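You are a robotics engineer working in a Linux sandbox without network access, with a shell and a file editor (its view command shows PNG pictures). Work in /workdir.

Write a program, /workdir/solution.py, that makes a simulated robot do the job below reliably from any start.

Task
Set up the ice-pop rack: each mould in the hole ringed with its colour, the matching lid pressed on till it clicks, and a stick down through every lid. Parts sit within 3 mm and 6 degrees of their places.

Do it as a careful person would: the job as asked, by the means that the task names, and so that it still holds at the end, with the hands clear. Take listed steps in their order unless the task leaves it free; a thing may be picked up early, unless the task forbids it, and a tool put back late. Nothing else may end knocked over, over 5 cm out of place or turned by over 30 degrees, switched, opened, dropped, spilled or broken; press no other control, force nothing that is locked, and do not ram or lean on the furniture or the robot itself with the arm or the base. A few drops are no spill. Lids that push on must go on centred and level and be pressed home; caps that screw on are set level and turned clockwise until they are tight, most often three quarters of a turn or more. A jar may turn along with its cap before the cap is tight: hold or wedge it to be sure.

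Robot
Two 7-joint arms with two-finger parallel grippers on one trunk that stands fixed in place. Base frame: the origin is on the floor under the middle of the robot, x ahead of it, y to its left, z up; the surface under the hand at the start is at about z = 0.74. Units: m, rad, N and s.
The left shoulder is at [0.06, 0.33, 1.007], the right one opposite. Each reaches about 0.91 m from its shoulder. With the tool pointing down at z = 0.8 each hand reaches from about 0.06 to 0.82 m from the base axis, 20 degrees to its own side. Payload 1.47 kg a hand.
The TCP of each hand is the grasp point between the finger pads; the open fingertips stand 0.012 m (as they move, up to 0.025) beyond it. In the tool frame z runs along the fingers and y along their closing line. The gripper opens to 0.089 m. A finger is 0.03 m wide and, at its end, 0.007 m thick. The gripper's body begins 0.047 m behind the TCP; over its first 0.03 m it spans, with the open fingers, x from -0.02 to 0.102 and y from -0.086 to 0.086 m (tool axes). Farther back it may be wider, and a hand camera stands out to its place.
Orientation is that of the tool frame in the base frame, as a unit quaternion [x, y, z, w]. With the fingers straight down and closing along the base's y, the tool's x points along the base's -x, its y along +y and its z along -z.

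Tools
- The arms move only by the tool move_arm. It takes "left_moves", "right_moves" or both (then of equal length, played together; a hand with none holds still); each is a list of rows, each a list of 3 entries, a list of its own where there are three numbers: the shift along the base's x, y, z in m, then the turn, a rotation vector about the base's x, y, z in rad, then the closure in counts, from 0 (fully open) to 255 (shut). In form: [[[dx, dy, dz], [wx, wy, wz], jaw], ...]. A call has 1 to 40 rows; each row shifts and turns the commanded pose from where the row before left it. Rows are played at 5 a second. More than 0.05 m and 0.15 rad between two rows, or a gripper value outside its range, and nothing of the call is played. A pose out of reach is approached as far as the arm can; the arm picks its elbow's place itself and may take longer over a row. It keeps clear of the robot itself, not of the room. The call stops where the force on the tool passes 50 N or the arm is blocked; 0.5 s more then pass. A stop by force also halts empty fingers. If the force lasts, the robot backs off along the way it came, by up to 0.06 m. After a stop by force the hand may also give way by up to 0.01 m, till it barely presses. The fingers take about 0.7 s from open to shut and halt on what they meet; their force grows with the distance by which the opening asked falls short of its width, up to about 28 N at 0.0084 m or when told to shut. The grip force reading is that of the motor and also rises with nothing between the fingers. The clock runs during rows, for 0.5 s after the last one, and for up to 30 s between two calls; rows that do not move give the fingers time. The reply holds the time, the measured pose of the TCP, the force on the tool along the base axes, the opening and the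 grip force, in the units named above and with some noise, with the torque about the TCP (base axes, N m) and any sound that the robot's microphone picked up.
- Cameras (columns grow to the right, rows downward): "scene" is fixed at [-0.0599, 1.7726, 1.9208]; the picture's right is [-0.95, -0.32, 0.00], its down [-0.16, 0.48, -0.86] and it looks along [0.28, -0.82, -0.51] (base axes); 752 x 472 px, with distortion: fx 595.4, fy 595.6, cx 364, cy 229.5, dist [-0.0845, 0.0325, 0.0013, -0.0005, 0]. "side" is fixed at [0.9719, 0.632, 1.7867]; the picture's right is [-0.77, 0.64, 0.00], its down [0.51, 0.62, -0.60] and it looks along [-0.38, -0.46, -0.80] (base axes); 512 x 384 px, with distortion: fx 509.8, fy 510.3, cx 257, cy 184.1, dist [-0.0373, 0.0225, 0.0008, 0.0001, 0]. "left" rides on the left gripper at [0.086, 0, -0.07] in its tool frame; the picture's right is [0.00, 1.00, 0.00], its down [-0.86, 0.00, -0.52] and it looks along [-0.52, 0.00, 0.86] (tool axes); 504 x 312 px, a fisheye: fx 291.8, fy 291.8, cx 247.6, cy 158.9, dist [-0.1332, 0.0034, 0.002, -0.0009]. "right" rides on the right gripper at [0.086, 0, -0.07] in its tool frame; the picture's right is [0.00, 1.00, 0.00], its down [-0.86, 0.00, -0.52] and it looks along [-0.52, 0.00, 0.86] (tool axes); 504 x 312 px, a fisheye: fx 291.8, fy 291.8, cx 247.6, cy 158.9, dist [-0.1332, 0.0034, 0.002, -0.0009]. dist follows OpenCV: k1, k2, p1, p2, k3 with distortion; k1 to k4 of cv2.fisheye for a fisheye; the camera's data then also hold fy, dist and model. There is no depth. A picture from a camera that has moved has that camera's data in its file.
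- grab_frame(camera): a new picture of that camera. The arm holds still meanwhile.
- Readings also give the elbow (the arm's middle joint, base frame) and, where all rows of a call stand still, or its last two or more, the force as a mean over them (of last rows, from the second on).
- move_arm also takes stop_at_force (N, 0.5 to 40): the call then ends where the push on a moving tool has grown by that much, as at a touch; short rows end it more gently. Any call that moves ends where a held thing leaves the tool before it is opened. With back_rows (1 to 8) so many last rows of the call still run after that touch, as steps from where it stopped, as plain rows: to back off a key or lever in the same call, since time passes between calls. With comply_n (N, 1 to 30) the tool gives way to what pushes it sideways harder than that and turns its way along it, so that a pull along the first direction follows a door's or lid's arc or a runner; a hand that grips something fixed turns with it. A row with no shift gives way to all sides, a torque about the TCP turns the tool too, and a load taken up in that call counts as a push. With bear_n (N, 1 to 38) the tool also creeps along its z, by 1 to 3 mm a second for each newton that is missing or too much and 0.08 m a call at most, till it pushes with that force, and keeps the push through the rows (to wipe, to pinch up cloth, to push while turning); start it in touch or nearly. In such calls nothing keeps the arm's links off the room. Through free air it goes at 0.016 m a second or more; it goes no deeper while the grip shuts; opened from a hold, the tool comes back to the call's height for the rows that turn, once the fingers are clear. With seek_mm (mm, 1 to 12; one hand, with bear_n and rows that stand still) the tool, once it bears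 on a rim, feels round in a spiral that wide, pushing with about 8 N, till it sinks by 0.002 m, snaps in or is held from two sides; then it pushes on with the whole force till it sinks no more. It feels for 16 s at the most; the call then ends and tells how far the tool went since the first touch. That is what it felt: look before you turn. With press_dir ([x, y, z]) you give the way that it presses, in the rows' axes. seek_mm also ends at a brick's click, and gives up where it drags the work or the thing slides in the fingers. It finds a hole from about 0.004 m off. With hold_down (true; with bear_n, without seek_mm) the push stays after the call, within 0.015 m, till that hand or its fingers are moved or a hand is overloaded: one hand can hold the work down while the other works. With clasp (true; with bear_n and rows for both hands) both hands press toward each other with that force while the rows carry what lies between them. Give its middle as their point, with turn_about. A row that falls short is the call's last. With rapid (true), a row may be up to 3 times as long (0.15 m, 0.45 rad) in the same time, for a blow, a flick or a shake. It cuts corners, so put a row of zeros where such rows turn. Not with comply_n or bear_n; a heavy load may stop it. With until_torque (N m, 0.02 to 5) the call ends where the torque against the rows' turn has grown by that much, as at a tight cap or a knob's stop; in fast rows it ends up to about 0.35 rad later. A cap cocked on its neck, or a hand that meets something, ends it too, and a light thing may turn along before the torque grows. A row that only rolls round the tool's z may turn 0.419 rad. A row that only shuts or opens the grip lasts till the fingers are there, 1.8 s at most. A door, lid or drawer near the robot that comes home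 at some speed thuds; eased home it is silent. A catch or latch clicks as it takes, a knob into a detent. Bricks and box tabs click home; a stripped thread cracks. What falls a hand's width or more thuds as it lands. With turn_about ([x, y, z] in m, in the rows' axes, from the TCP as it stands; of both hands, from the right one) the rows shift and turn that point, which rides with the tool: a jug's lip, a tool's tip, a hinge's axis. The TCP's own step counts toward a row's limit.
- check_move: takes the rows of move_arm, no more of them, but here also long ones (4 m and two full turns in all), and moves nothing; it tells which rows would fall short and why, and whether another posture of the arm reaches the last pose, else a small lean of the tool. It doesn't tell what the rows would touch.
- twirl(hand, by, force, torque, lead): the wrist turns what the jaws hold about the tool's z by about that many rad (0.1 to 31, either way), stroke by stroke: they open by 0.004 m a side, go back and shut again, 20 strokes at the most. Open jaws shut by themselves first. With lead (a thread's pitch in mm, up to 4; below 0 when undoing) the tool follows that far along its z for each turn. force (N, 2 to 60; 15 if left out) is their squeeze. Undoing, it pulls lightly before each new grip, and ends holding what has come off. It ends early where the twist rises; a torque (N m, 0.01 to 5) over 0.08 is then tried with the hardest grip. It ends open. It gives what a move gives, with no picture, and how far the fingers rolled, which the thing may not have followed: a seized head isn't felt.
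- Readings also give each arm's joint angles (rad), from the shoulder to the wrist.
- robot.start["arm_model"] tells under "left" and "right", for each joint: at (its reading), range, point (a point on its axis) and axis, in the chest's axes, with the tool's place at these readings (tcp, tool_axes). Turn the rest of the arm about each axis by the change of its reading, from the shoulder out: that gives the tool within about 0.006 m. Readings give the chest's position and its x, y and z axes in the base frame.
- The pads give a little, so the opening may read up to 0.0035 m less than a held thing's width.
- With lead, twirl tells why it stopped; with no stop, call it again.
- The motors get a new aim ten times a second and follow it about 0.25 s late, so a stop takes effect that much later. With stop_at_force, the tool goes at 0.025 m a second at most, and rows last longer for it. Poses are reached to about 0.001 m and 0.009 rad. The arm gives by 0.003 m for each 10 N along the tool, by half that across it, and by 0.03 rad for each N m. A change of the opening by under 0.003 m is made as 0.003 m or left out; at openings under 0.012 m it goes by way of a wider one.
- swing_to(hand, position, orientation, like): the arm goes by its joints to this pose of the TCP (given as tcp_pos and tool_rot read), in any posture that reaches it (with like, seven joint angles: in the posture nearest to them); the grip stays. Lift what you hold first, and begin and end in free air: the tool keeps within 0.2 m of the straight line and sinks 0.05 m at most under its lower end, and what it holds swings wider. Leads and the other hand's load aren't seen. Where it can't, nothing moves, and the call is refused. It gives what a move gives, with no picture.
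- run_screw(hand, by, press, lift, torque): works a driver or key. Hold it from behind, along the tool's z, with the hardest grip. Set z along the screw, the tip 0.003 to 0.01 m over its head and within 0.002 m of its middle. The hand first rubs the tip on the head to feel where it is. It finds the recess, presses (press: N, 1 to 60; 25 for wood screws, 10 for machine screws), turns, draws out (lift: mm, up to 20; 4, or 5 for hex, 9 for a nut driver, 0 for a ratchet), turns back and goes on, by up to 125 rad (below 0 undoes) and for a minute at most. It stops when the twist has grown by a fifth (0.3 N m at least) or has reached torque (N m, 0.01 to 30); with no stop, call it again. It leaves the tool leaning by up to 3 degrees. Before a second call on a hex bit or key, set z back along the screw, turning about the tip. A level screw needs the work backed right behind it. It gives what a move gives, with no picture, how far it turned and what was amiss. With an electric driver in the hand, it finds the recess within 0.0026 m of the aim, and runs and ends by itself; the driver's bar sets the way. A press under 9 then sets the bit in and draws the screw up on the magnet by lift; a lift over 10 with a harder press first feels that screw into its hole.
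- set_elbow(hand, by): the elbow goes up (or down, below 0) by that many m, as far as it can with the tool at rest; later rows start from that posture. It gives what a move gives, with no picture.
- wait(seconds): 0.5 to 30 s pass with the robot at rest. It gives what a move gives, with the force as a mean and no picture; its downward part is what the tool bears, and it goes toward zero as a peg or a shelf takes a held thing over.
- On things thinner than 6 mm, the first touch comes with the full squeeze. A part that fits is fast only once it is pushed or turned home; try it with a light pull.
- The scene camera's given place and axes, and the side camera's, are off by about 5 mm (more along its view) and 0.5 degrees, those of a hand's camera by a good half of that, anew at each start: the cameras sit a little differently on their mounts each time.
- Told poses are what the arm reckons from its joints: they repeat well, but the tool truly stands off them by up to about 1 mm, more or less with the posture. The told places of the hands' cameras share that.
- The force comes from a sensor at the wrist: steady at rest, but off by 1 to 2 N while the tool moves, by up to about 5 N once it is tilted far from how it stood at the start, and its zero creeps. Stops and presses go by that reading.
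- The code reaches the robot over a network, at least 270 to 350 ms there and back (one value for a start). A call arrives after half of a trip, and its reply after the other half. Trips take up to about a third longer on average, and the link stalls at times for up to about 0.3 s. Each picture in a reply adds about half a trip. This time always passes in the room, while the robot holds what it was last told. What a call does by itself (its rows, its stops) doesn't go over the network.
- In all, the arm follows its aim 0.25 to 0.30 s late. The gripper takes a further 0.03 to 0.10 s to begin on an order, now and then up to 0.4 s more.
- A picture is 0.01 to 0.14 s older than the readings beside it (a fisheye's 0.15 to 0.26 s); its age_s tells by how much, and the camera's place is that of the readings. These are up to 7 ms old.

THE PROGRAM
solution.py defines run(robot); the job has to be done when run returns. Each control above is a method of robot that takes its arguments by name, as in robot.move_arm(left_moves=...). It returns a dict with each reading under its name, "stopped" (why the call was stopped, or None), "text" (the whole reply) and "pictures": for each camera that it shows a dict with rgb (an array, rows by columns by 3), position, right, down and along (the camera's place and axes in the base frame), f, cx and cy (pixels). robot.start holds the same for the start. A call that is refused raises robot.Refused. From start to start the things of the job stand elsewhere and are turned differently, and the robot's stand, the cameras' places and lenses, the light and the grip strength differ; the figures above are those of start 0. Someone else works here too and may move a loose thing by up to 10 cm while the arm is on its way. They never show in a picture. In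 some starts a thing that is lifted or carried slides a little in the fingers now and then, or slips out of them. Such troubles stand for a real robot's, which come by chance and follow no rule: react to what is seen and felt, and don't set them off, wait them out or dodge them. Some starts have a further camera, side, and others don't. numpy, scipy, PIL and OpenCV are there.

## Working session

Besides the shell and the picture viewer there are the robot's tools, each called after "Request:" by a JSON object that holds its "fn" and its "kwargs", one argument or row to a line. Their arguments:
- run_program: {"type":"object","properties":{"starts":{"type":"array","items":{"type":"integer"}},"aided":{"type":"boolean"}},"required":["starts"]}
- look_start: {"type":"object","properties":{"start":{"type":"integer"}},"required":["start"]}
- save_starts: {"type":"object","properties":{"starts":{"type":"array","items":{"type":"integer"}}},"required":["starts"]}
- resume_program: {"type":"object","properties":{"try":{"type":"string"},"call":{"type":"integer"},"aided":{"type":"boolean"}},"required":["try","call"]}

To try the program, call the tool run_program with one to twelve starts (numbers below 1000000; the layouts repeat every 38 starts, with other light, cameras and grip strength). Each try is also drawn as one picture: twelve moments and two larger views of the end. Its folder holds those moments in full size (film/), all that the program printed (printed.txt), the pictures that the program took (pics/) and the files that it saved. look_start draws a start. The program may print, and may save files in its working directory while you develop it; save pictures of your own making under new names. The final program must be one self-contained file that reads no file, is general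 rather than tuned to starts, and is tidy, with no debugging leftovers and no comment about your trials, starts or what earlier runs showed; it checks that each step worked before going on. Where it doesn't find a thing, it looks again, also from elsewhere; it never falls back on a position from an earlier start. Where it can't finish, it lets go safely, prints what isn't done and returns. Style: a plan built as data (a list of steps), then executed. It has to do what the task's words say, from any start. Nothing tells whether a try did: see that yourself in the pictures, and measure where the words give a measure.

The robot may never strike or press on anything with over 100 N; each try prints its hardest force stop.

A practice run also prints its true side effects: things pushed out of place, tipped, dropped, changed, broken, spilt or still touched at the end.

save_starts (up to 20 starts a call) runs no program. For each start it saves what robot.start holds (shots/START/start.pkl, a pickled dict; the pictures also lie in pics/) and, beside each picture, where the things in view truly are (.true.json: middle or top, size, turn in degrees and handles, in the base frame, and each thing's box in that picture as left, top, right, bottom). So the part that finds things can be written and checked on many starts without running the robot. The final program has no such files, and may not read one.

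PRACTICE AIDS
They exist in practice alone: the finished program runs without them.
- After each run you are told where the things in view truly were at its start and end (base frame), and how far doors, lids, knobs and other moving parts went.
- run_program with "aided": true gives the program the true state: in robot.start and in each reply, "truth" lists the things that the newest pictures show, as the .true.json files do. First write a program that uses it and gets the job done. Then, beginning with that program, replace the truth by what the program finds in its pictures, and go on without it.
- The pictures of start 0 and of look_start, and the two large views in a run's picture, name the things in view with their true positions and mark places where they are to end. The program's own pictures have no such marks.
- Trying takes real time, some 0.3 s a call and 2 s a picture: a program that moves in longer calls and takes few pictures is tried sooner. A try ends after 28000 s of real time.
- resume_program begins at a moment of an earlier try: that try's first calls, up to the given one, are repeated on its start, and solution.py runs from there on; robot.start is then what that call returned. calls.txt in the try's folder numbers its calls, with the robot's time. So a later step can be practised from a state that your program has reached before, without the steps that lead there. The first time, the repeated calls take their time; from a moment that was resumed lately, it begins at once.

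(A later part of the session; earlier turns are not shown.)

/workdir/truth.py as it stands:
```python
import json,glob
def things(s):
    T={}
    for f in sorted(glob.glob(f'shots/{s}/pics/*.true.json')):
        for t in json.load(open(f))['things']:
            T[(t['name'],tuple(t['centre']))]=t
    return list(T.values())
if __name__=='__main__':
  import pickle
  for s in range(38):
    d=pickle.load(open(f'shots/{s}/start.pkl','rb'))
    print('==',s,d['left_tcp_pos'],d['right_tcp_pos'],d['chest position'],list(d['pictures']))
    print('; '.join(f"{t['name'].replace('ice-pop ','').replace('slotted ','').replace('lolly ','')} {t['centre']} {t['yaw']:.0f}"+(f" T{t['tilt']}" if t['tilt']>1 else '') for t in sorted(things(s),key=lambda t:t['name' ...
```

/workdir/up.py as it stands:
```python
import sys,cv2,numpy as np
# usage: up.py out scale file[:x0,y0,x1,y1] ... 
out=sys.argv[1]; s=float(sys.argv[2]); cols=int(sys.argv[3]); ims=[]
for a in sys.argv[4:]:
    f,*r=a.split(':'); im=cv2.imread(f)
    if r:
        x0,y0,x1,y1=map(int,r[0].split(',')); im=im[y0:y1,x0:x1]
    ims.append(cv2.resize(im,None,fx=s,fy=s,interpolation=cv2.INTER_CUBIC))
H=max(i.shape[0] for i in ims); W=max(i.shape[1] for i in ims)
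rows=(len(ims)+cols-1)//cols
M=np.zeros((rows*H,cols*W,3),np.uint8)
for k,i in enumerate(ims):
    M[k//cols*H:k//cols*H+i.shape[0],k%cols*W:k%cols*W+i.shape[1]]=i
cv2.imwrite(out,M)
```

View /workdir/v/a.png

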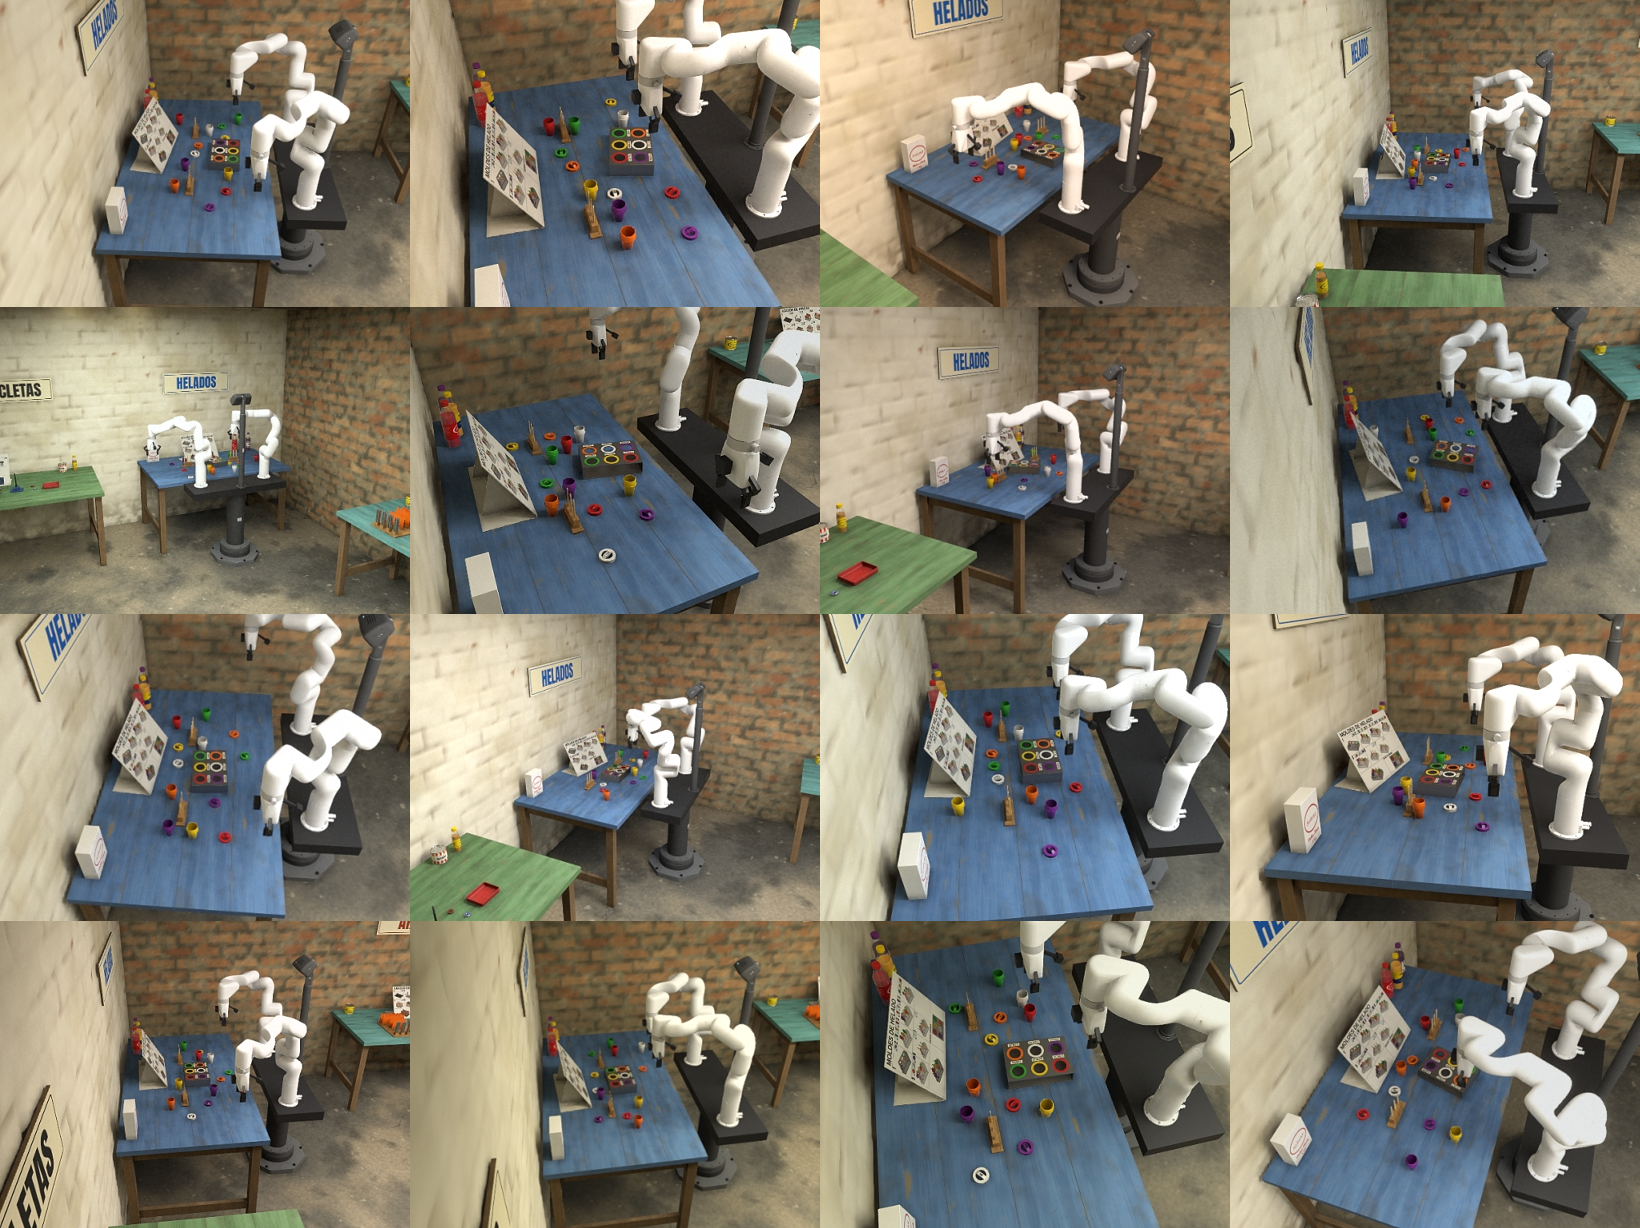

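View /workdir/v/b.png

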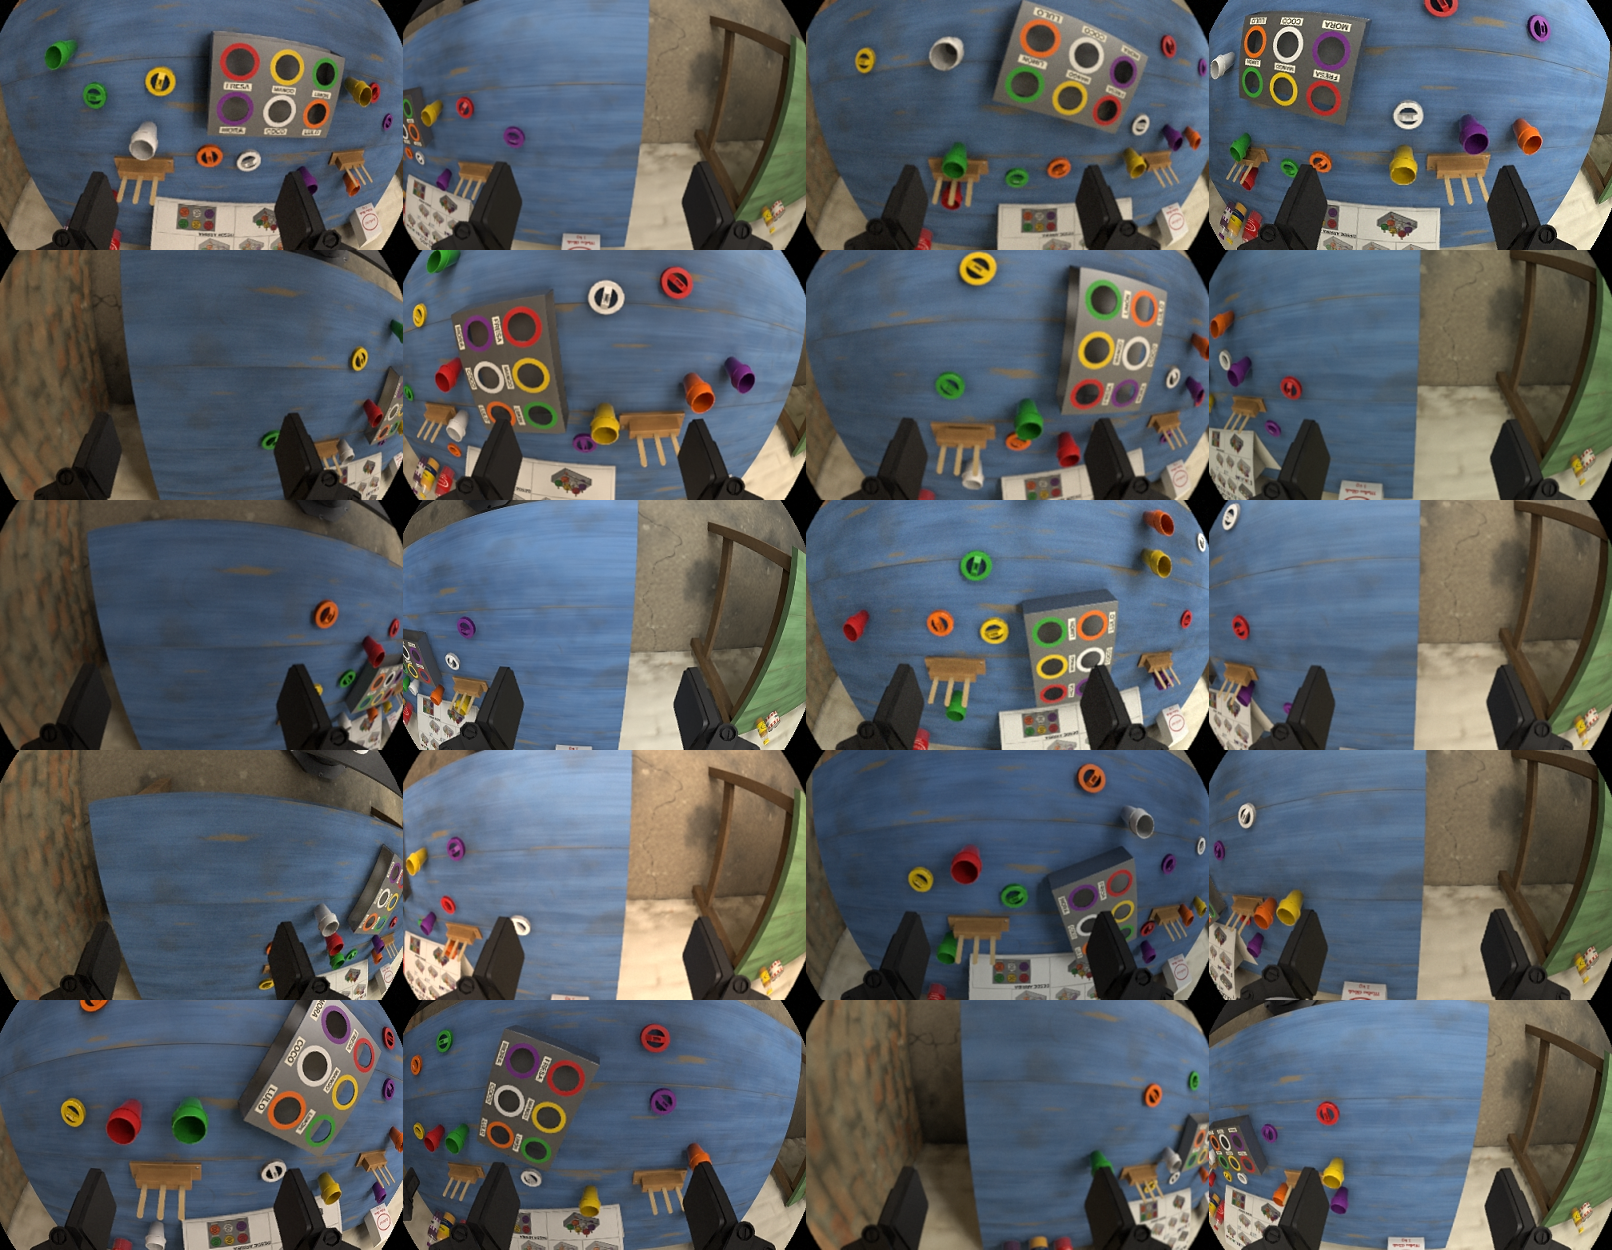

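View /workdir/v/c.png

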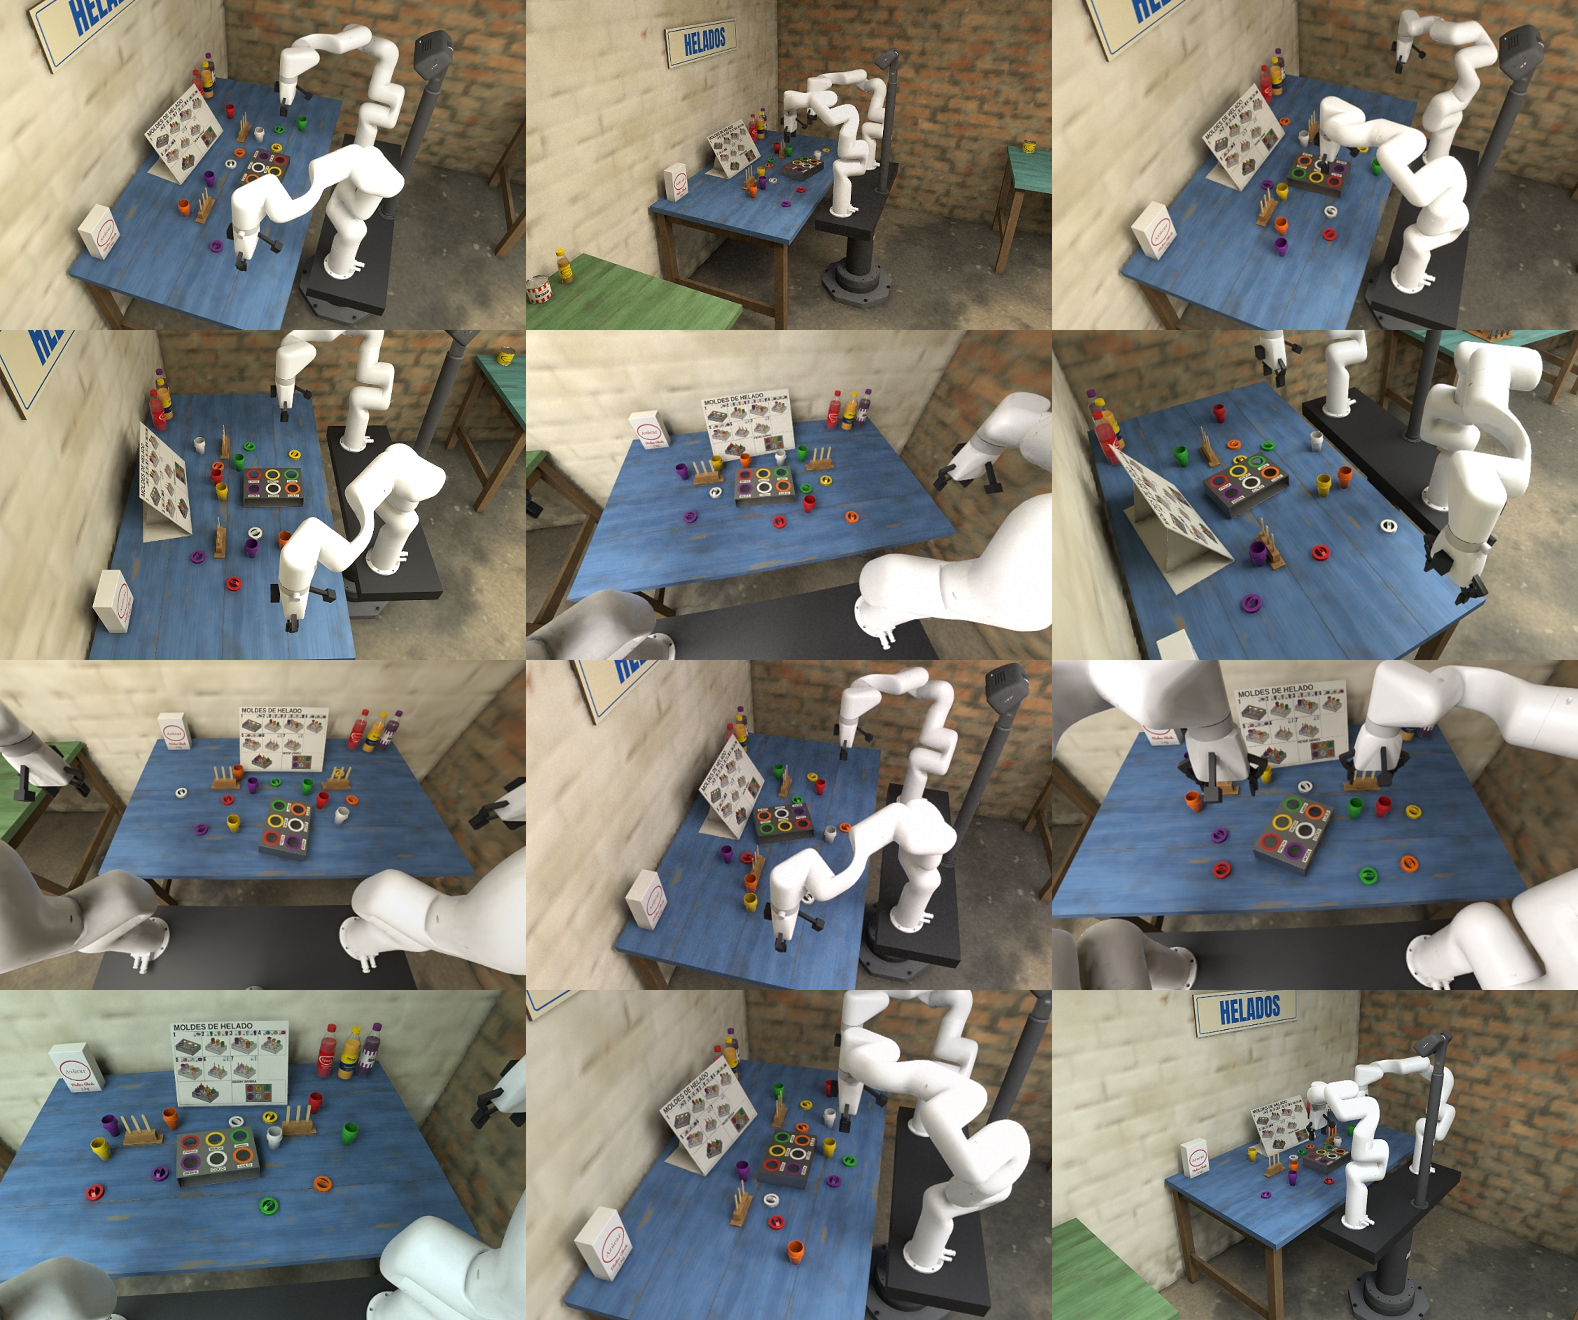

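```bash
cd /workdir; python3 -c "
from truth import *
import numpy as np, collections,pickle
P=collections.defaultdict(list)
mind=[]
for s in range(38):
    T=things(s)
    st=sorted([t['centre'] for t in T if 'stick' in t['name']],key=lambda c:c[1])
    rk=[t for t in T if 'rack' in t['name']][0]
    off=np.array([st[0][0]-0.672,st[0][1]+0.331,0])
    d=pickle.load(open(f'shots/{s}/start.pkl','rb'))
    print(s,off[:2].round(3),rk['centre'],rk['yaw'],[ (c,round(p['f']),p['rgb'].shape[:2]) for c,p in d['pictures'].items() if c in('left','right')], d['pictures']['left']['dist'])
    for t in T:
        P[t['name']].append(t['centre'])
    L=[t for t in T if 'mould' in t['name'] or 'lid' in t['name']]
    for i,a in enumerate(L):
        for b in L[:i]: mind.append(np.hypot(*(np.array(a['centre'])-b['centre'])[:2]))
for k,v in P.items():
    v=np.array(v); print(k,v.min(0),v.max(0))
print(np.sort(mind)[:20])
"; cat shots/0/pics/000_left.json; echo; cat shots/7/pics/000_left.json
```

```text
0 [0.   0.05] [0.482, 0.042, 0.77] 160.0 [('right', 292, (312, 504)), ('left', 292, (312, 504))] [-0.1332  0.0034  0.002  -0.0009]
1 [0. 0.] [0.477, -0.033, 0.77] 88.0 [('right', 292, (312, 504)), ('left', 292, (312, 504))] [-0.1332  0.0034  0.002  -0.0009]
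2 [0. 0.] [0.435, -0.07, 0.77] -106.0 [('right', 292, (312, 504)), ('left', 292, (312, 504))] [-0.1332  0.0034  0.002  -0.0009]
3 [0. 0.] [0.534, -0.022, 0.77] 2.0 [('right', 292, (312, 504)), ('left', 292, (312, 504))] [-0.1332  0.0034  0.002  -0.0009]
4 [0. 0.] [0.458, -0.026, 0.77] 179.0 [('right', 292, (312, 504)), ('left', 292, (312, 504))] [-0.1332  0.0034  0.002  -0.0009]
5 [ 0.05 -0.05] [0.62, -0.06, 0.77] -94.0 [('right', 292, (312, 504)), ('left', 292, (312, 504))] [-0.1332  0.0034  0.002  -0.0009]
6 [0. 0.] [0.619, -0.05, 0.77] -169.0 [('right', 292, (312, 504)), ('left', 292, (312, 504))] [-0.1332  0.0034  0.002  -0.0009]
7 [ 0.05 -0.1 ] [0.463, -0.128, 0.77] -14.0 [('right', 292, (312, 504)), ('left', 292, (312, 504))] [-0.1332  0.0034  0.002  -0.0009]
8 [0. 0.] [0.621, -0.028, 0.77] 24.0 [('right', 292, (312, 504)), ('left', 292, (312, 504))] [-0.1332  0.0034  0.002  -0.0009]
9 [0.   0.05] [0.457, 0.008, 0.77] -26.0 [('right', 292, (312, 504)), ('left', 292, (312, 504))] [-0.1332  0.0034  0.002  -0.0009]
10 [0.  0.1] [0.56, 0.077, 0.77] -85.0 [('right', 292, (312, 504)), ('left', 292, (312, 504))] [-0.1332  0.0034  0.002  -0.0009]
11 [0.   0.05] [0.566, 0.02, 0.77] -90.0 [('right', 292, (312, 504)), ('left', 292, (312, 504))] [-0.1332  0.0034  0.002  -0.0009]
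12 [0. 0.] [0.516, -0.044, 0.77] -89.0 [('right', 292, (312, 504)), ('left', 292, (312, 504))] [-0.1332  0.0034  0.002  -0.0009]
13 [0. 0.] [0.567, -0.006, 0.77] -97.0 [('right', 292, (312, 504)), ('left', 292, (312, 504))] [-0.1332  0.0034  0.002  -0.0009]
14 [0.05 0.  ] [0.62, -0.034, 0.77] -90.0 [('right', 292, (312, 504)), ('left', 292, (312, 504))] [-0.1332  0.0034  0.002  -0.0009]
15 [ 0.05 -0.1 ] [0.623, -0.137, 0.77] -87.0 [('right', 292, (312, 504)), ('left', 292, (312, 504))] [-0.1332  0.0034  0.002  -0.0009]
16 [0.   0.05] [0.458, 0.045, 0.77] -3.0 [('right', 292, (312, 504)), ('left', 292, (312, 504))] [-0.1332  0.0034  0.002  -0.0009]
17 [0.05 0.05] [0.564, 0.005, 0.77] 166.0 [('right', 292, (312, 504)), ('left', 292, (312, 504))] [-0.1332  0.0034  0.002  -0.0009]
18 [0. 0.] [0.538, -0.013, 0.77] 10.0 [('right', 292, (312, 504)), ('left', 292, (312, 504))] [-0.1332  0.0034  0.002  -0.0009]
19 [ 0.05 -0.05] [0.616, -0.08, 0.77] -90.0 [('right', 292, (312, 504)), ('left', 292, (312, 504))] [-0.1332  0.0034  0.002  -0.0009]
20 [0. 0.] [0.566, -0.03, 0.77] -90.0 [('right', 292, (312, 504)), ('left', 292, (312, 504))] [-0.1332  0.0034  0.002  -0.0009]
21 [0.  0.1] [0.589, 0.073, 0.77] -4.0 [('right', 292, (312, 504)), ('left', 292, (312, 504))] [-0.1332  0.0034  0.002  -0.0009]
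22 [ 0.05 -0.05] [0.616, -0.08, 0.77] -90.0 [('right', 292, (312, 504)), ('left', 292, (312, 504))] [-0.1332  0.0034  0.002  -0.0009]
23 [ 0.05 -0.05] [0.502, -0.087, 0.77] -170.0 [('right', 292, (312, 504)), ('left', 292, (312, 504))] [-0.1332  0.0034  0.002  -0.0009]
24 [ 0.05 -0.1 ] [0.58, -0.145, 0.77] 178.0 [('right', 292, (312, 504)), ('left', 292, (312, 504))] [-0.1332  0.0034  0.002  -0.0009]
25 [0. 0.] [0.411, 0.085, 0.77] 112.0 [('right', 292, (312, 504)), ('left', 292, (312, 504))] [-0.1332  0.0034  0.002  -0.0009]
26 [0. 0.] [0.409, -0.043, 0.77] 25.0 [('right', 292, (312, 504)), ('left', 292, (312, 504))] [-0.1332  0.0034  0.002  -0.0009]
27 [0.   0.05] [0.606, 0.004, 0.77] -92.0 [('right', 292, (312, 504)), ('left', 292, (312, 504))] [-0.1332  0.0034  0.002  -0.0009]
28 [0.05 0.1 ] [0.671, 0.035, 0.77] -118.0 [('right', 292, (312, 504)), ('left', 292, (312, 504))] [-0.1332  0.0034  0.002  -0.0009]
29 [0. 0.] [0.533, -0.004, 0.77] 5.0 [('right', 292, (312, 504)), ('left', 292, (312, 504))] [-0.1332  0.0034  0.002  -0.0009]
30 [ 0.05 -0.1 ] [0.659, -0.152, 0.77] -79.0 [('right', 292, (312, 504)), ('left', 292, (312, 504))] [-0.1332  0.0034  0.002  -0.0009]
31 [ 0.  -0.1] [0.477, -0.169, 0.77] -7.0 [('right', 292, (312, 504)), ('left', 292, (312, 504))] [-0.1332  0.0034  0.002  -0.0009]
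32 [0. 0.] [0.571, -0.058, 0.77] -89.0 [('right', 292, (312, 504)), ('left', 292, (312, 504))] [-0.1332  0.0034  0.002  -0.0009]
33 [ 0.05 -0.05] [0.49, -0.119, 0.77] -178.0 [('right', 292, (312, 504)), ('left', 292, (312, 504))] [-0.1332  0.0034  0.002  -0.0009]
34 [0.05 0.05] [0.649, -0.024, 0.77] 6.0 [('right', 292, (312, 504)), ('left', 292, (312, 504))] [-0.1332  0.0034  0.002  -0.0009]
35 [0. 0.] [0.615, 0.001, 0.77] 3.0 [('right', 292, (312, 504)), ('left', 292, (312, 504))] [-0.1332  0.0034  0.002  -0.0009]
36 [0.05 0.1 ] [0.616, 0.07, 0.77] -90.0 [('right', 292, (312, 504)), ('left', 292, (312, 504))] [-0.1332  0.0034  0.002  -0.0009]
37 [ 0.    -0.066] [0.566, -0.13, 0.77] -90.0 [('right', 292, (312, 504)), ('left', 292, (312, 504))] [-0.1332  0.0034  0.002  -0.0009]
ice-pop rack [ 0.409 -0.169  0.77 ] [0.671 0.085 0.77 ]
red ice-pop mould [ 0.36  -0.515  0.777] [ 0.818 -0.075  0.777]
lolly stick [ 0.672 -0.431  0.807] [0.722 0.373 0.807]
yellow ice-pop mould [ 0.314 -0.061  0.777] [0.871 0.545 0.777]
green ice-pop mould [ 0.302 -0.609  0.777] [ 0.791 -0.102  0.777]
purple ice-pop mould [ 0.323 -0.008  0.777] [0.826 0.497 0.777]
white ice-pop mould [ 0.288 -0.573  0.777] [0.87  0.04  0.777]
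orange ice-pop mould [ 0.311 -0.094  0.777] [0.816 0.437 0.777]
red slotted lid [ 0.328 -0.146  0.749] [0.916 0.455 0.749]
yellow slotted lid [ 0.313 -0.488  0.749] [ 0.811 -0.113  0.749]
green slotted lid [ 0.293 -0.532  0.749] [0.771 0.096 0.749]
purple slotted lid [0.783 0.185 0.749] [0.783 0.185 0.749]
[0.08220097 0.0825409  0.08477028 0.086      0.08807383 0.08827797
 0.08928606 0.08989438 0.09024965 0.09055385 0.09501579 0.09563472
 0.09585406 0.09702062 0.09702062 0.09827004 0.09861541 0.09956907
 0.09960924 0.09972462]
{"position": [0.3391, 0.1807, 1.0822], "right": [-0.0008, 1.0, -0.0022], "down": [0.8555, 0.0018, 0.5179], "along": [0.5179, -0.0014, -0.8555], "f": 291.8, "cx": 247.6, "cy": 158.9, "fy": 291.8, "dist": [-0.1332, 0.0034, 0.002, -0.0009], "model": "fisheye", "age_s": 0.208}
{"position": [0.3128, 0.5429, 1.1224], "right": [-0.001, 1.0, -0.0009], "down": [0.8567, 0.0013, 0.5159], "along": [0.5159, -0.0003, -0.8567], "f": 291.8, "cx": 247.6, "cy": 158.9, "fy": 291.8, "dist": [-0.1332, 0.0034, 0.002, -0.0009], "model": "fisheye", "age_s": 0.182}
```

```bash
cd /workdir; cat > xlib.py <<'E'
import numpy as np, pickle, cv2
from scipy.spatial.transform import Rotation as Rot
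DOWN=Rot.from_quat([0,1,0,0])
class X:
    def __init__(s,robot):
        s.r=robot; s.st=robot.start; s.n=0
        s.jaw={'left':0,'right':0}; s.log=[]
    def pose(s,h): return np.array(s.st[h+'_tcp_pos']),Rot.from_quat(s.st[h+'_tool_rot'])
    def go(s,h,p=None,R=None,jaw=None,step=0.04,hold=0,**kw):
        p0,R0=s.pose(h); p=p0 if p is None else np.array(p); R=R0 if R is None else R
        if jaw is not None: s.jaw[h]=jaw
        w=(R*R0.inv()).as_rotvec(); d=p-p0
        n=max(1,int(np.ceil(max(np.linalg.norm(d)/step,np.linalg.norm(w)/0.14))))
        rows=[[list(d/n),list(w/n),s.jaw[h]]]*n+[[[0,0,0],[0,0,0],s.jaw[h]]]*hold
        s.st=s.r.move_arm(**{h+'_moves':rows},**kw)
        print('go',h,np.round(p,4),'->',s.st[h+'_tcp_pos'],'F',s.st[h+'_force'],'w',s.st[h+'_gripper_width'],s.st[h+'_grip_force'],s.st['stopped'],list(s.st.get('pictures',{})))
        return s.st
    def snap(s,c,name):
        g=s.r.grab_frame(camera=c); p=g['pictures'][c]
        cv2.imwrite(name+'.png',p['rgb'][:,:,::-1])
        pickle.dump((p,{k:v for k,v in s.st.items() if k not in('pictures',)}),open(name+'.pkl','wb'))
        return p
def yaw(a,pitch=0): return Rot.from_euler('z',a,degrees=True)*Rot.from_euler('y',-pitch,degrees=True)*DOWN
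E
cat xlib.py > solution.py; cat >> solution.py <<'E'
def run(robot):
    x=X(robot)
    print(robot.start.keys())
    x.go('right',[0.40,-0.45,1.05])
    print(x.st['text']); print(x.st.keys())
    x.go('left',[0.70,0.07,1.02],yaw(0,30),hold=1); x.snap('left','card1')
    x.go('left',[0.80,0.13,0.99],yaw(0,30),hold=1); x.snap('left','card2')
    x.go('left',[0.80,-0.05,0.99],yaw(0,30),hold=1); x.snap('left','card3')
    x.go('left',[0.79,-0.05,0.88],yaw(0,20),hold=1); x.snap('left','card4')
    x.go('left',[0.79,0.13,0.88],yaw(0,20),hold=1); x.snap('left','card5')
    x.go('left',[0.7,0.13,1.0],yaw(0,0))
    x.go('left',[0.394,0.262,0.95],yaw(0,0),hold=1); x.snap('left','lid0')
    x.go('left',[0.394,0.262,0.80],yaw(0,0),hold=1); x.snap('left','lid1')
    x.go('left',[0.41,0.262,0.765],yaw(0,0),hold=1); x.snap('left','lid2')
    x.go('left',[0.45,0.262,0.85],yaw(0,0),hold=1)
    x.go('left',[0.43,0.262,0.775],yaw(0,-25),hold=1); x.snap('left','lid3')
    x.go('left',[0.43,0.262,0.9],yaw(0,0),hold=1)
    x.go('left',[0.519,0.291,0.9],yaw(0,0),hold=1); x.snap('left','mould0')
    x.go('left',[0.519,0.291,0.81],yaw(0,0),hold=1); x.snap('left','mould1')
    x.go('left',[0.519,0.291,0.9],yaw(0,0),hold=1)
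    x.go('left',[0.48,0.291,0.80],yaw(0,35),hold=1); x.snap('left','mould2')
    x.go('left',[0.48,0.291,0.95],yaw(0,0),hold=1)
    x.go('left',[0.672,0.255,0.9],yaw(0,0),hold=1); x.snap('left','stick1')
    x.go('left',[0.672,0.255,0.9],yaw(-90,0),hold=1); x.snap('left','stick2')
    x.go('left',[0.5,0.05,0.9],yaw(0,0),hold=1); x.snap('left','rack1')
    print(x.st['text'])
    print(robot.check_move(left_moves=[[[0.5,0,0],[0,0,0],0]]))
E
```

```text
(no output)
```

Request:
{"fn": "run_program", "kwargs": {
  "starts": [0],
  "aided": true
}}

```text
start 0: the program ran to its end; ended at 57 s after 37 calls; force stops 0; side effects: none; picture: runs/003_start0/film.png
truly, at the start (base frame, m): ice-pop rack middle [0.482, 0.042, 0.77], turned 160.0 degrees; red ice-pop mould middle [0.596, -0.336, 0.777], turned 46.0 degrees; lolly stick middle [0.672, 0.323, 0.807], turned -90.0 degrees; yellow ice-pop mould middle [0.519, 0.291, 0.777], turned -105.0 degrees; lolly stick middle [0.672, 0.289, 0.807], turned -90.0 degrees; green ice-pop mould middle [0.519, -0.452, 0.777], turned 150.0 degrees; lolly stick middle [0.672, 0.255, 0.807], turned -90.0 degrees; purple ice-pop mould middle [0.323, 0.357, 0.777], turned -95.0 degrees; lolly stick middle [0.672, -0.213, 0.807], turned -90.0 degrees; white ice-pop mould middle [0.487, -0.338, 0.777], turned -109.0 degrees; lolly stick middle [0.672, -0.247, 0.807], turned -90.0 degrees; orange ice-pop mould middle [0.624, 0.308, 0.777], turned 175.0 degrees; lolly stick middle [0.672, -0.281, 0.807], turned -90.0 degrees; red slotted lid middle [0.394, 0.262, 0.749], turned -50.0 degrees; yellow slotted lid middle [0.73, -0.161, 0.749], turned 167.0 degrees; green slotted lid middle [0.543, -0.247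, 0.749], turned 139.0 degrees
truly, at the end (base frame, m): ice-pop rack middle [0.482, 0.042, 0.77], turned 160.0 degrees; red ice-pop mould middle [0.596, -0.336, 0.777], turned 46.0 degrees; lolly stick middle [0.672, 0.323, 0.807], turned -90.0 degrees; yellow ice-pop mould middle [0.519, 0.291, 0.777], turned -105.0 degrees; lolly stick middle [0.672, 0.289, 0.807], turned -90.0 degrees; green ice-pop mould middle [0.519, -0.452, 0.777], turned 150.0 degrees; lolly stick middle [0.672, 0.255, 0.807], turned -90.0 degrees; purple ice-pop mould middle [0.323, 0.357, 0.777], turned -95.0 degrees; lolly stick middle [0.672, -0.213, 0.807], turned -90.0 degrees; white ice-pop mould middle [0.487, -0.338, 0.777], turned -109.0 degrees; lolly stick middle [0.672, -0.247, 0.807], turned -90.0 degrees; orange ice-pop mould middle [0.624, 0.308, 0.777], turned 175.0 degrees; lolly stick middle [0.672, -0.281, 0.807], turned -90.0 degrees; red slotted lid middle [0.394, 0.262, 0.749], turned -50.0 degrees; yellow slotted lid middle [0.73, -0.161, 0.749], turned 167.0 degrees; green slotted lid middle [0.543, -0.247, 0.749], turned 139.0 degrees
 fall short': 'row 1 (row 1: the arm is stretched; short by 0.29 m and 0.0 rad; no clear posture reaches the last pose from here)', 'truth': [{'name': 'ice-pop rack', 'centre': [0.482, 0.042, 0.77], 'size': [0.246, 0.172, 0.06], 'yaw': 160.0, 'tilt': 0, 'foot_top_z': [0.74, 0.8]}, {'name': 'red ice-pop mould', 'centre': [0.596, -0.336, 0.777], 'size': [0.05, 0.05, 0.074], 'yaw': 46.0, 'tilt': 0, 'foot_top_z': [0.74, 0.814]}, {'name': 'lolly stick', 'centre': [0.672, 0.323, 0.807], 'size': [0.01, 0.002, 0.114], 'yaw': -90.0, 'tilt': 1, 'foot_top_z': [0.75, 0.864]}, {'name': 'yellow ice-pop mould', 'centre': [0.519, 0.291, 0.777], 'size':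 [0.05, 0.05, 0.074], 'yaw': -105.0, 'tilt': 0, 'foot_top_z': [0.74, 0.814]}, {'name': 'lolly stick', 'centre': [0.672, 0.289, 0.807], 'size': [0.01, 0.002, 0.114], 'yaw': -90.0, 'tilt': 1, 'foot_top_z': [0.75, 0.864]}, {'name': 'green ice-pop mould', 'centre': [0.519, -0.452, 0.777], 'size': [0.05, 0.05, 0.074], 'yaw': 150.0, 'tilt': 0, 'foot_top_z': [0.74, 0.814]}, {'name': 'lolly stick', 'centre': [0.672, 0.255, 0.807], 'size': [0.01, 0.002, 0.114], 'yaw': -90.0, 'tilt': 1, 'foot_top_z': [0.75, 0.864]}, {'name': 'purple ice-pop mould', 'centre': [0.323, 0.357, 0.777], 'size': [0.05, 0.05, 0.074], 'yaw': -95.0, 'tilt': 0, 'foot_top_z': [0.74, 0.814]}, {'name': 'lolly stick', 'centre': [0.672, -0.213, 0.807], 'size': [0.01, 0.002, 0.114], 'yaw': -90.0, 'tilt': 1, 'foot_top_z': [0.75, 0.864]}, {'name': 'white ice-pop mould', 'centre': [0.487, -0.338, 0.777], 'size': [0.05, 0.05, 0.074], 'yaw': -109.0, 'tilt': 0, 'foot_top_z': [0.74, 0.814]}, {'name': 'lolly stick', 'centre': [0.672, -0.247, 0.807], 'size': [0.01, 0.002, 0.114], 'yaw': -90.0, 'tilt': 1, 'foot_top_z': [0.75, 0.864]}, {'name': 'orange ice-pop mould', 'centre': [0.624, 0.308, 0.777], 'size': [0.05, 0.05, 0.074], 'yaw': 175.0, 'tilt': 0, 'foot_top_z': [0.74, 0.814]}, {'name': 'lolly stick', 'centre': [0.672, -0.281, 0.807], 'size': [0.01, 0.002, 0.114], 'yaw': -90.0, 'tilt': 1, 'foot_top_z': [0.75, 0.864]}, {'name': 'red slotted lid', 'centre': [0.394, 0.262, 0.749], 'size': [0.053, 0.053, 0.019], 'yaw': -50.0, 'tilt': 0, 'foot_top_z': [0.74, 0.759]}, {'name': 'yellow slotted lid', 'centre': [0.73, -0.161, 0.749], 'size': [0.053, 0.053, 0.019], 'yaw': 167.0, 'tilt': 0, 'foot_top_z': [0.74, 0.759]}, {'name': 'green slotted lid', 'centre': [0.543, -0.247, 0.749], 'size': [0.053, 0.053, 0.019], 'yaw': 139.0, 'tilt':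 0, 'foot_top_z': [0.74, 0.759]}], 'pictures': {}}
```

```bash
cd /workdir; ls -R runs/003_start0 | head -80; cut -c1-250 runs/003_start0/printed.txt | head -75; cat runs/003_start0/calls.txt | cut -c1-150| head -8
```

```text
runs/003_start0:
calls.txt
card1.pkl
card1.png
card2.pkl
card2.png
card3.pkl
card3.png
card4.pkl
card4.png
card5.pkl
card5.png
film
film.png
lid0.pkl
lid0.png
lid1.pkl
lid1.png
lid2.pkl
lid2.png
lid3.pkl
lid3.png
mould0.pkl
mould0.png
mould1.pkl
mould1.png
mould2.pkl
mould2.png
pics
printed.txt
rack1.pkl
rack1.png
solution.py
stick1.pkl
stick1.png
stick2.pkl
stick2.png

runs/003_start0/film:
00_0s.png
01_6s.png
02_12s.png
03_17s.png
04_23s.png
05_28s.png
06_28s.png
07_34s.png
08_41s.png
09_48s.png
10_53s.png
11_57s.png

runs/003_start0/pics:
000_left.json
000_left.png
000_right.json
000_right.png
000_scene.json
000_scene.png
000_side.json
000_side.png
004_left.json
004_left.png
006_left.json
006_left.png
009_left.json
009_left.png
011_left.json
011_left.png
014_left.json
014_left.png
018_left.json
018_left.png
020_left.json
020_left.png
022_left.json
022_left.png
026_left.json
026_left.png
030_left.json
dict_keys(['stopped', 'text', 't', 'left_tcp_pos', 'left_tool_rot', 'left_force', 'left_ft_torque', 'left_gripper_width', 'left_grip_force', 'left_joint angles', 'left_elbow', 'right_tcp_pos', 'right_tool_rot', 'right_force', 'right_ft_torque', 'righ
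go right [ 0.4  -0.45  1.05] -> [0.3998, -0.4491, 1.0504] F [0.0, 0.0, -0.1] w 0.0888 0.0 None []
t: 3.2
left_tcp_pos: [0.4262, 0.18, 1.0137]
left_tool_rot: [0.0, 1.0, -0.001, 0.0]
left_force: [0.0, 0.1, -0.2]
left_ft_torque: [-0.01, 0.0, 0.0]
left_gripper_width: 0.0888
left_grip_force: 0.1
left_joint angles: [0.679, -0.284, -0.258, 2.19, -0.075, 1.229, -2.686]
left_elbow: [0.042, 0.3621, 1.3019]
right_tcp_pos: [0.3998, -0.4491, 1.0504]
right_tool_rot: [0.0, 1.0, 0.0, 0.0]
right_force: [0.0, 0.0, -0.1]
right_ft_torque: [0.0, -0.02, 0.0]
right_gripper_width: 0.0888
right_grip_force: 0.0
right_joint angles: [1.012, -0.862, -0.908, 2.147, -0.644, 1.609, -2.852]
right_elbow: [-0.012, -0.5229, 1.2222]
right joints allow a turn about the tool's z of: [6.283, -0.873]
chest position: [-0.0001, 0.0, 1.007]
chest axes: [[1.0, 0.0, 0.0], [0.0, 1.0, 0.0], [0.0, 0.0, 1.0]]
dict_keys(['stopped', 'text', 't', 'left_tcp_pos', 'left_tool_rot', 'left_force', 'left_ft_torque', 'left_gripper_width', 'left_grip_force', 'left_joint angles', 'left_elbow', 'right_tcp_pos', 'right_tool_rot', 'right_force', 'right_ft_torque', 'righ
go left [0.7  0.07 1.02] -> [0.7002, 0.0699, 1.0199] F [0.1, 0.3, -0.2] w 0.0888 0.0 None []
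go left [0.8  0.13 0.99] -> [0.7994, 0.1303, 0.9896] F [0.0, 0.1, -0.1] w 0.0888 0.0 None []
go left [ 0.8  -0.05  0.99] -> [0.7983, 0.0046, 0.991] F [-0.2, -0.1, -0.3] w 0.0888 0.1 None []
go left [ 0.79 -0.05  0.88] -> [0.7971, 0.0005, 0.9799] F [0.2, 0.1, -0.1] w 0.0888 0.0 None []
go left [0.79 0.13 0.88] -> [0.7893, 0.1299, 0.88] F [0.0, 0.1, 0.1] w 0.0888 0.1 None []
go left [0.7  0.13 1.  ] -> [0.7003, 0.1304, 1.0005] F [-0.1, 0.4, -0.2] w 0.0888 0.0 None []
go left [0.394 0.262 0.95 ] -> [0.3939, 0.2614, 0.9496] F [0.1, 0.1, -0.3] w 0.0888 0.1 None []
go left [0.394 0.262 0.8  ] -> [0.3939, 0.2621, 0.8001] F [-0.2, 0.1, -0.1] w 0.0888 0.1 None []
go left [0.41  0.262 0.765] -> [0.4106, 0.2615, 0.7649] F [0.1, 0.2, -0.2] w 0.0888 0.0 None []
go left [0.45  0.262 0.85 ] -> [0.4501, 0.2627, 0.8509] F [-0.1, 0.0, -0.2] w 0.0888 0.0 None []
go left [0.43  0.262 0.775] -> [0.4298, 0.261, 0.7747] F [0.0, 0.1, -0.2] w 0.0888 0.0 None []
go left [0.43  0.262 0.9  ] -> [0.4294, 0.2626, 0.8995] F [0.0, 0.3, -0.4] w 0.0888 0.1 None []
go left [0.519 0.291 0.9  ] -> [0.5194, 0.2912, 0.9001] F [0.0, 0.1, -0.3] w 0.0888 0.1 None []
go left [0.519 0.291 0.81 ] -> [0.5185, 0.2912, 0.81] F [-0.2, 0.2, -0.2] w 0.0888 0.0 None []
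go left [0.519 0.291 0.9  ] -> [0.5189, 0.2906, 0.9003] F [0.2, 0.4, -0.2] w 0.0888 0.0 None []
go left [0.48  0.291 0.8  ] -> [0.4798, 0.2911, 0.7995] F [0.2, 0.2, -0.4] w 0.0888 0.0 None []
go left [0.48  0.291 0.95 ] -> [0.4802, 0.2912, 0.9501] F [0.0, 0.1, -0.5] w 0.0888 0.1 None []
go left [0.672 0.255 0.9  ] -> [0.6729, 0.2554, 0.8996] F [0.2, 0.3, -0.3] w 0.0888 0.2 None []
go left [0.672 0.255 0.9  ] -> [0.6717, 0.2565, 0.9002] F [0.2, 0.2, -0.2] w 0.0888 0.1 None []
go left [0.5  0.05 0.9 ] -> [0.4997, 0.0491, 0.9003] F [0.2, 0.2, -0.4] w 0.0888 0.0 None []
t: 56.0
left_tcp_pos: [0.4997, 0.0491, 0.9003]
left_tool_rot: [-0.002, 1.0, 0.0, 0.0]
left_force: [0.2, 0.2, -0.4]
left_ft_torque: [-0.03, 0.03, -0.01]
left_gripper_width: 0.0888
left_grip_force: 0.0
left_joint angles: [-0.506, 1.491, 1.868, 1.829, -1.414, 1.834, -1.782]
left_elbow: [0.3391, 0.427, 1.0459]
right_tcp_pos: [0.4, -0.4496, 1.0501]
right_tool_rot: [0.0, 1.0, 0.0, 0.0]
right_force: [0.0, -0.2, -0.1]
right_ft_torque: [0.02, -0.01, -0.01]
right_gripper_width: 0.0888
right_grip_force: 0.0
right_joint angles: [1.011, -0.862, -0.909, 2.147, -0.644, 1.607, -2.854]
right_elbow: [-0.012, -0.5229, 1.2222]
left joints allow a turn about the tool's z of: [1.222, -4.887]
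chest position: [-0.0001, -0.0001, 1.007]
chest axes: [[1.0, -0.0001, 0.0], [0.0001, 1.0, 0.0], [0.0, 0.0, 1.0]]
{'stopped': None, 'text': 'left hand would fall short: row 1 (row 1: the arm is stretched; short by 0.29 m and 0.0 rad; no clear posture reaches the last pose from here)', 'left hand would fall short': 'row 1 (row 1: the arm is stretched; short by 0.
1 3.2 s move_arm
2 5.9 s move_arm
3 6.3 s grab_frame
4 8.5 s move_arm
5 8.9 s grab_frame
6 11.7 s move_arm
7 12.3 s grab_frame
8 14.5 s move_arm
```

View /workdir/runs/003_start0/film.png

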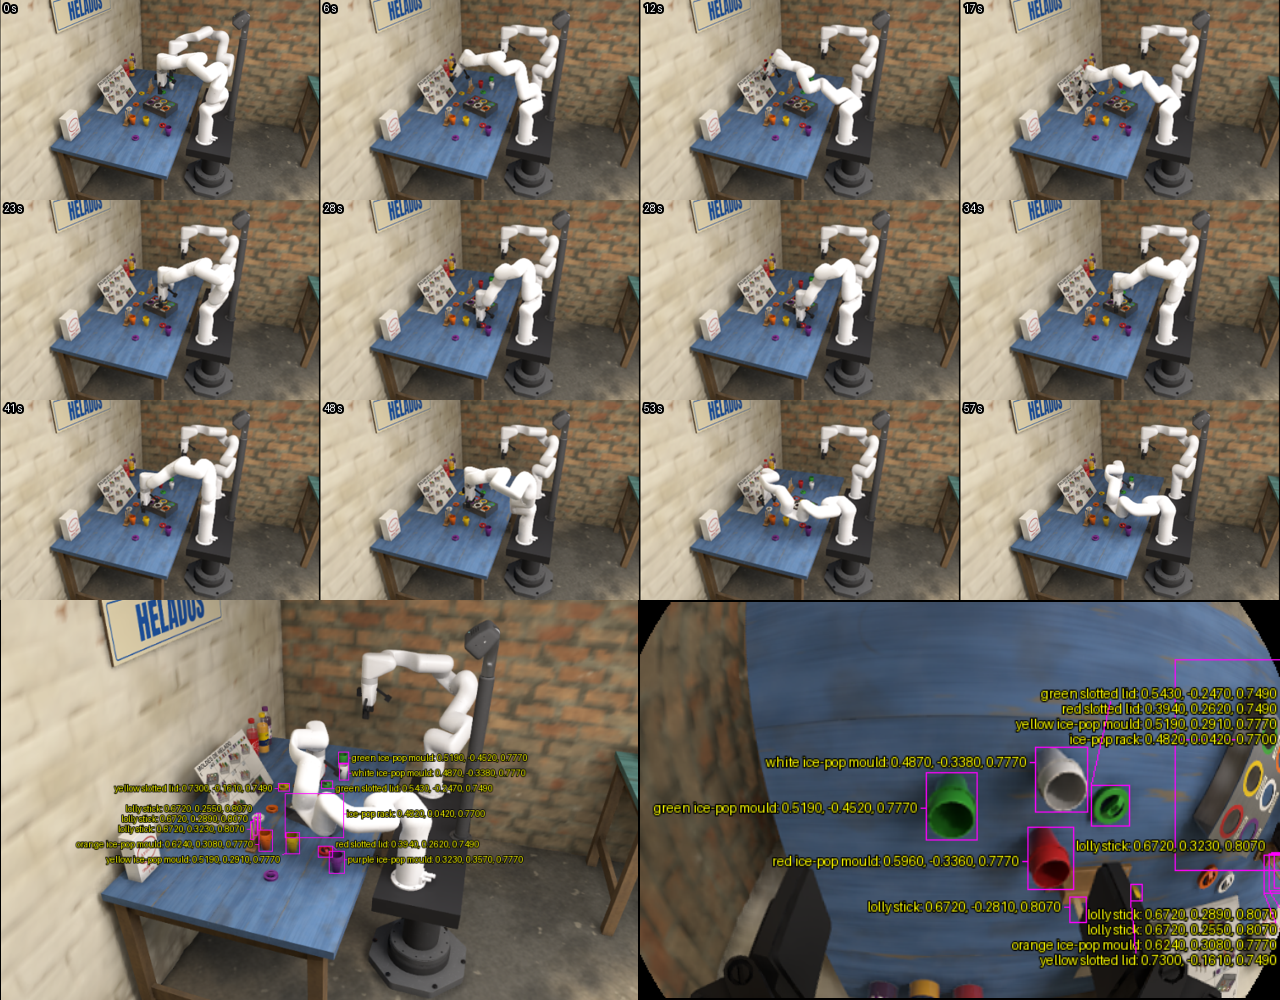

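```bash
cd /workdir; R=runs/003_start0; python3 up.py v/a.png 1.7 2 $R/card1.png $R/card2.png $R/card3.png $R/card5.png; python3 -c "
import cv2; cv2.imwrite('v/a.png',cv2.imread('v/a.png')[::-1,::-1])"; python3 up.py v/b.png 1.7 2 $R/lid0.png $R/lid1.png $R/lid2.png $R/lid3.png; python3 up.py v/c.png 1.6 2 $R/mould0.png $R/mould1.png $R/mould2.png $R/stick1.png $R/stick2.png $R/rack1.png
```

```text
(no output)
```

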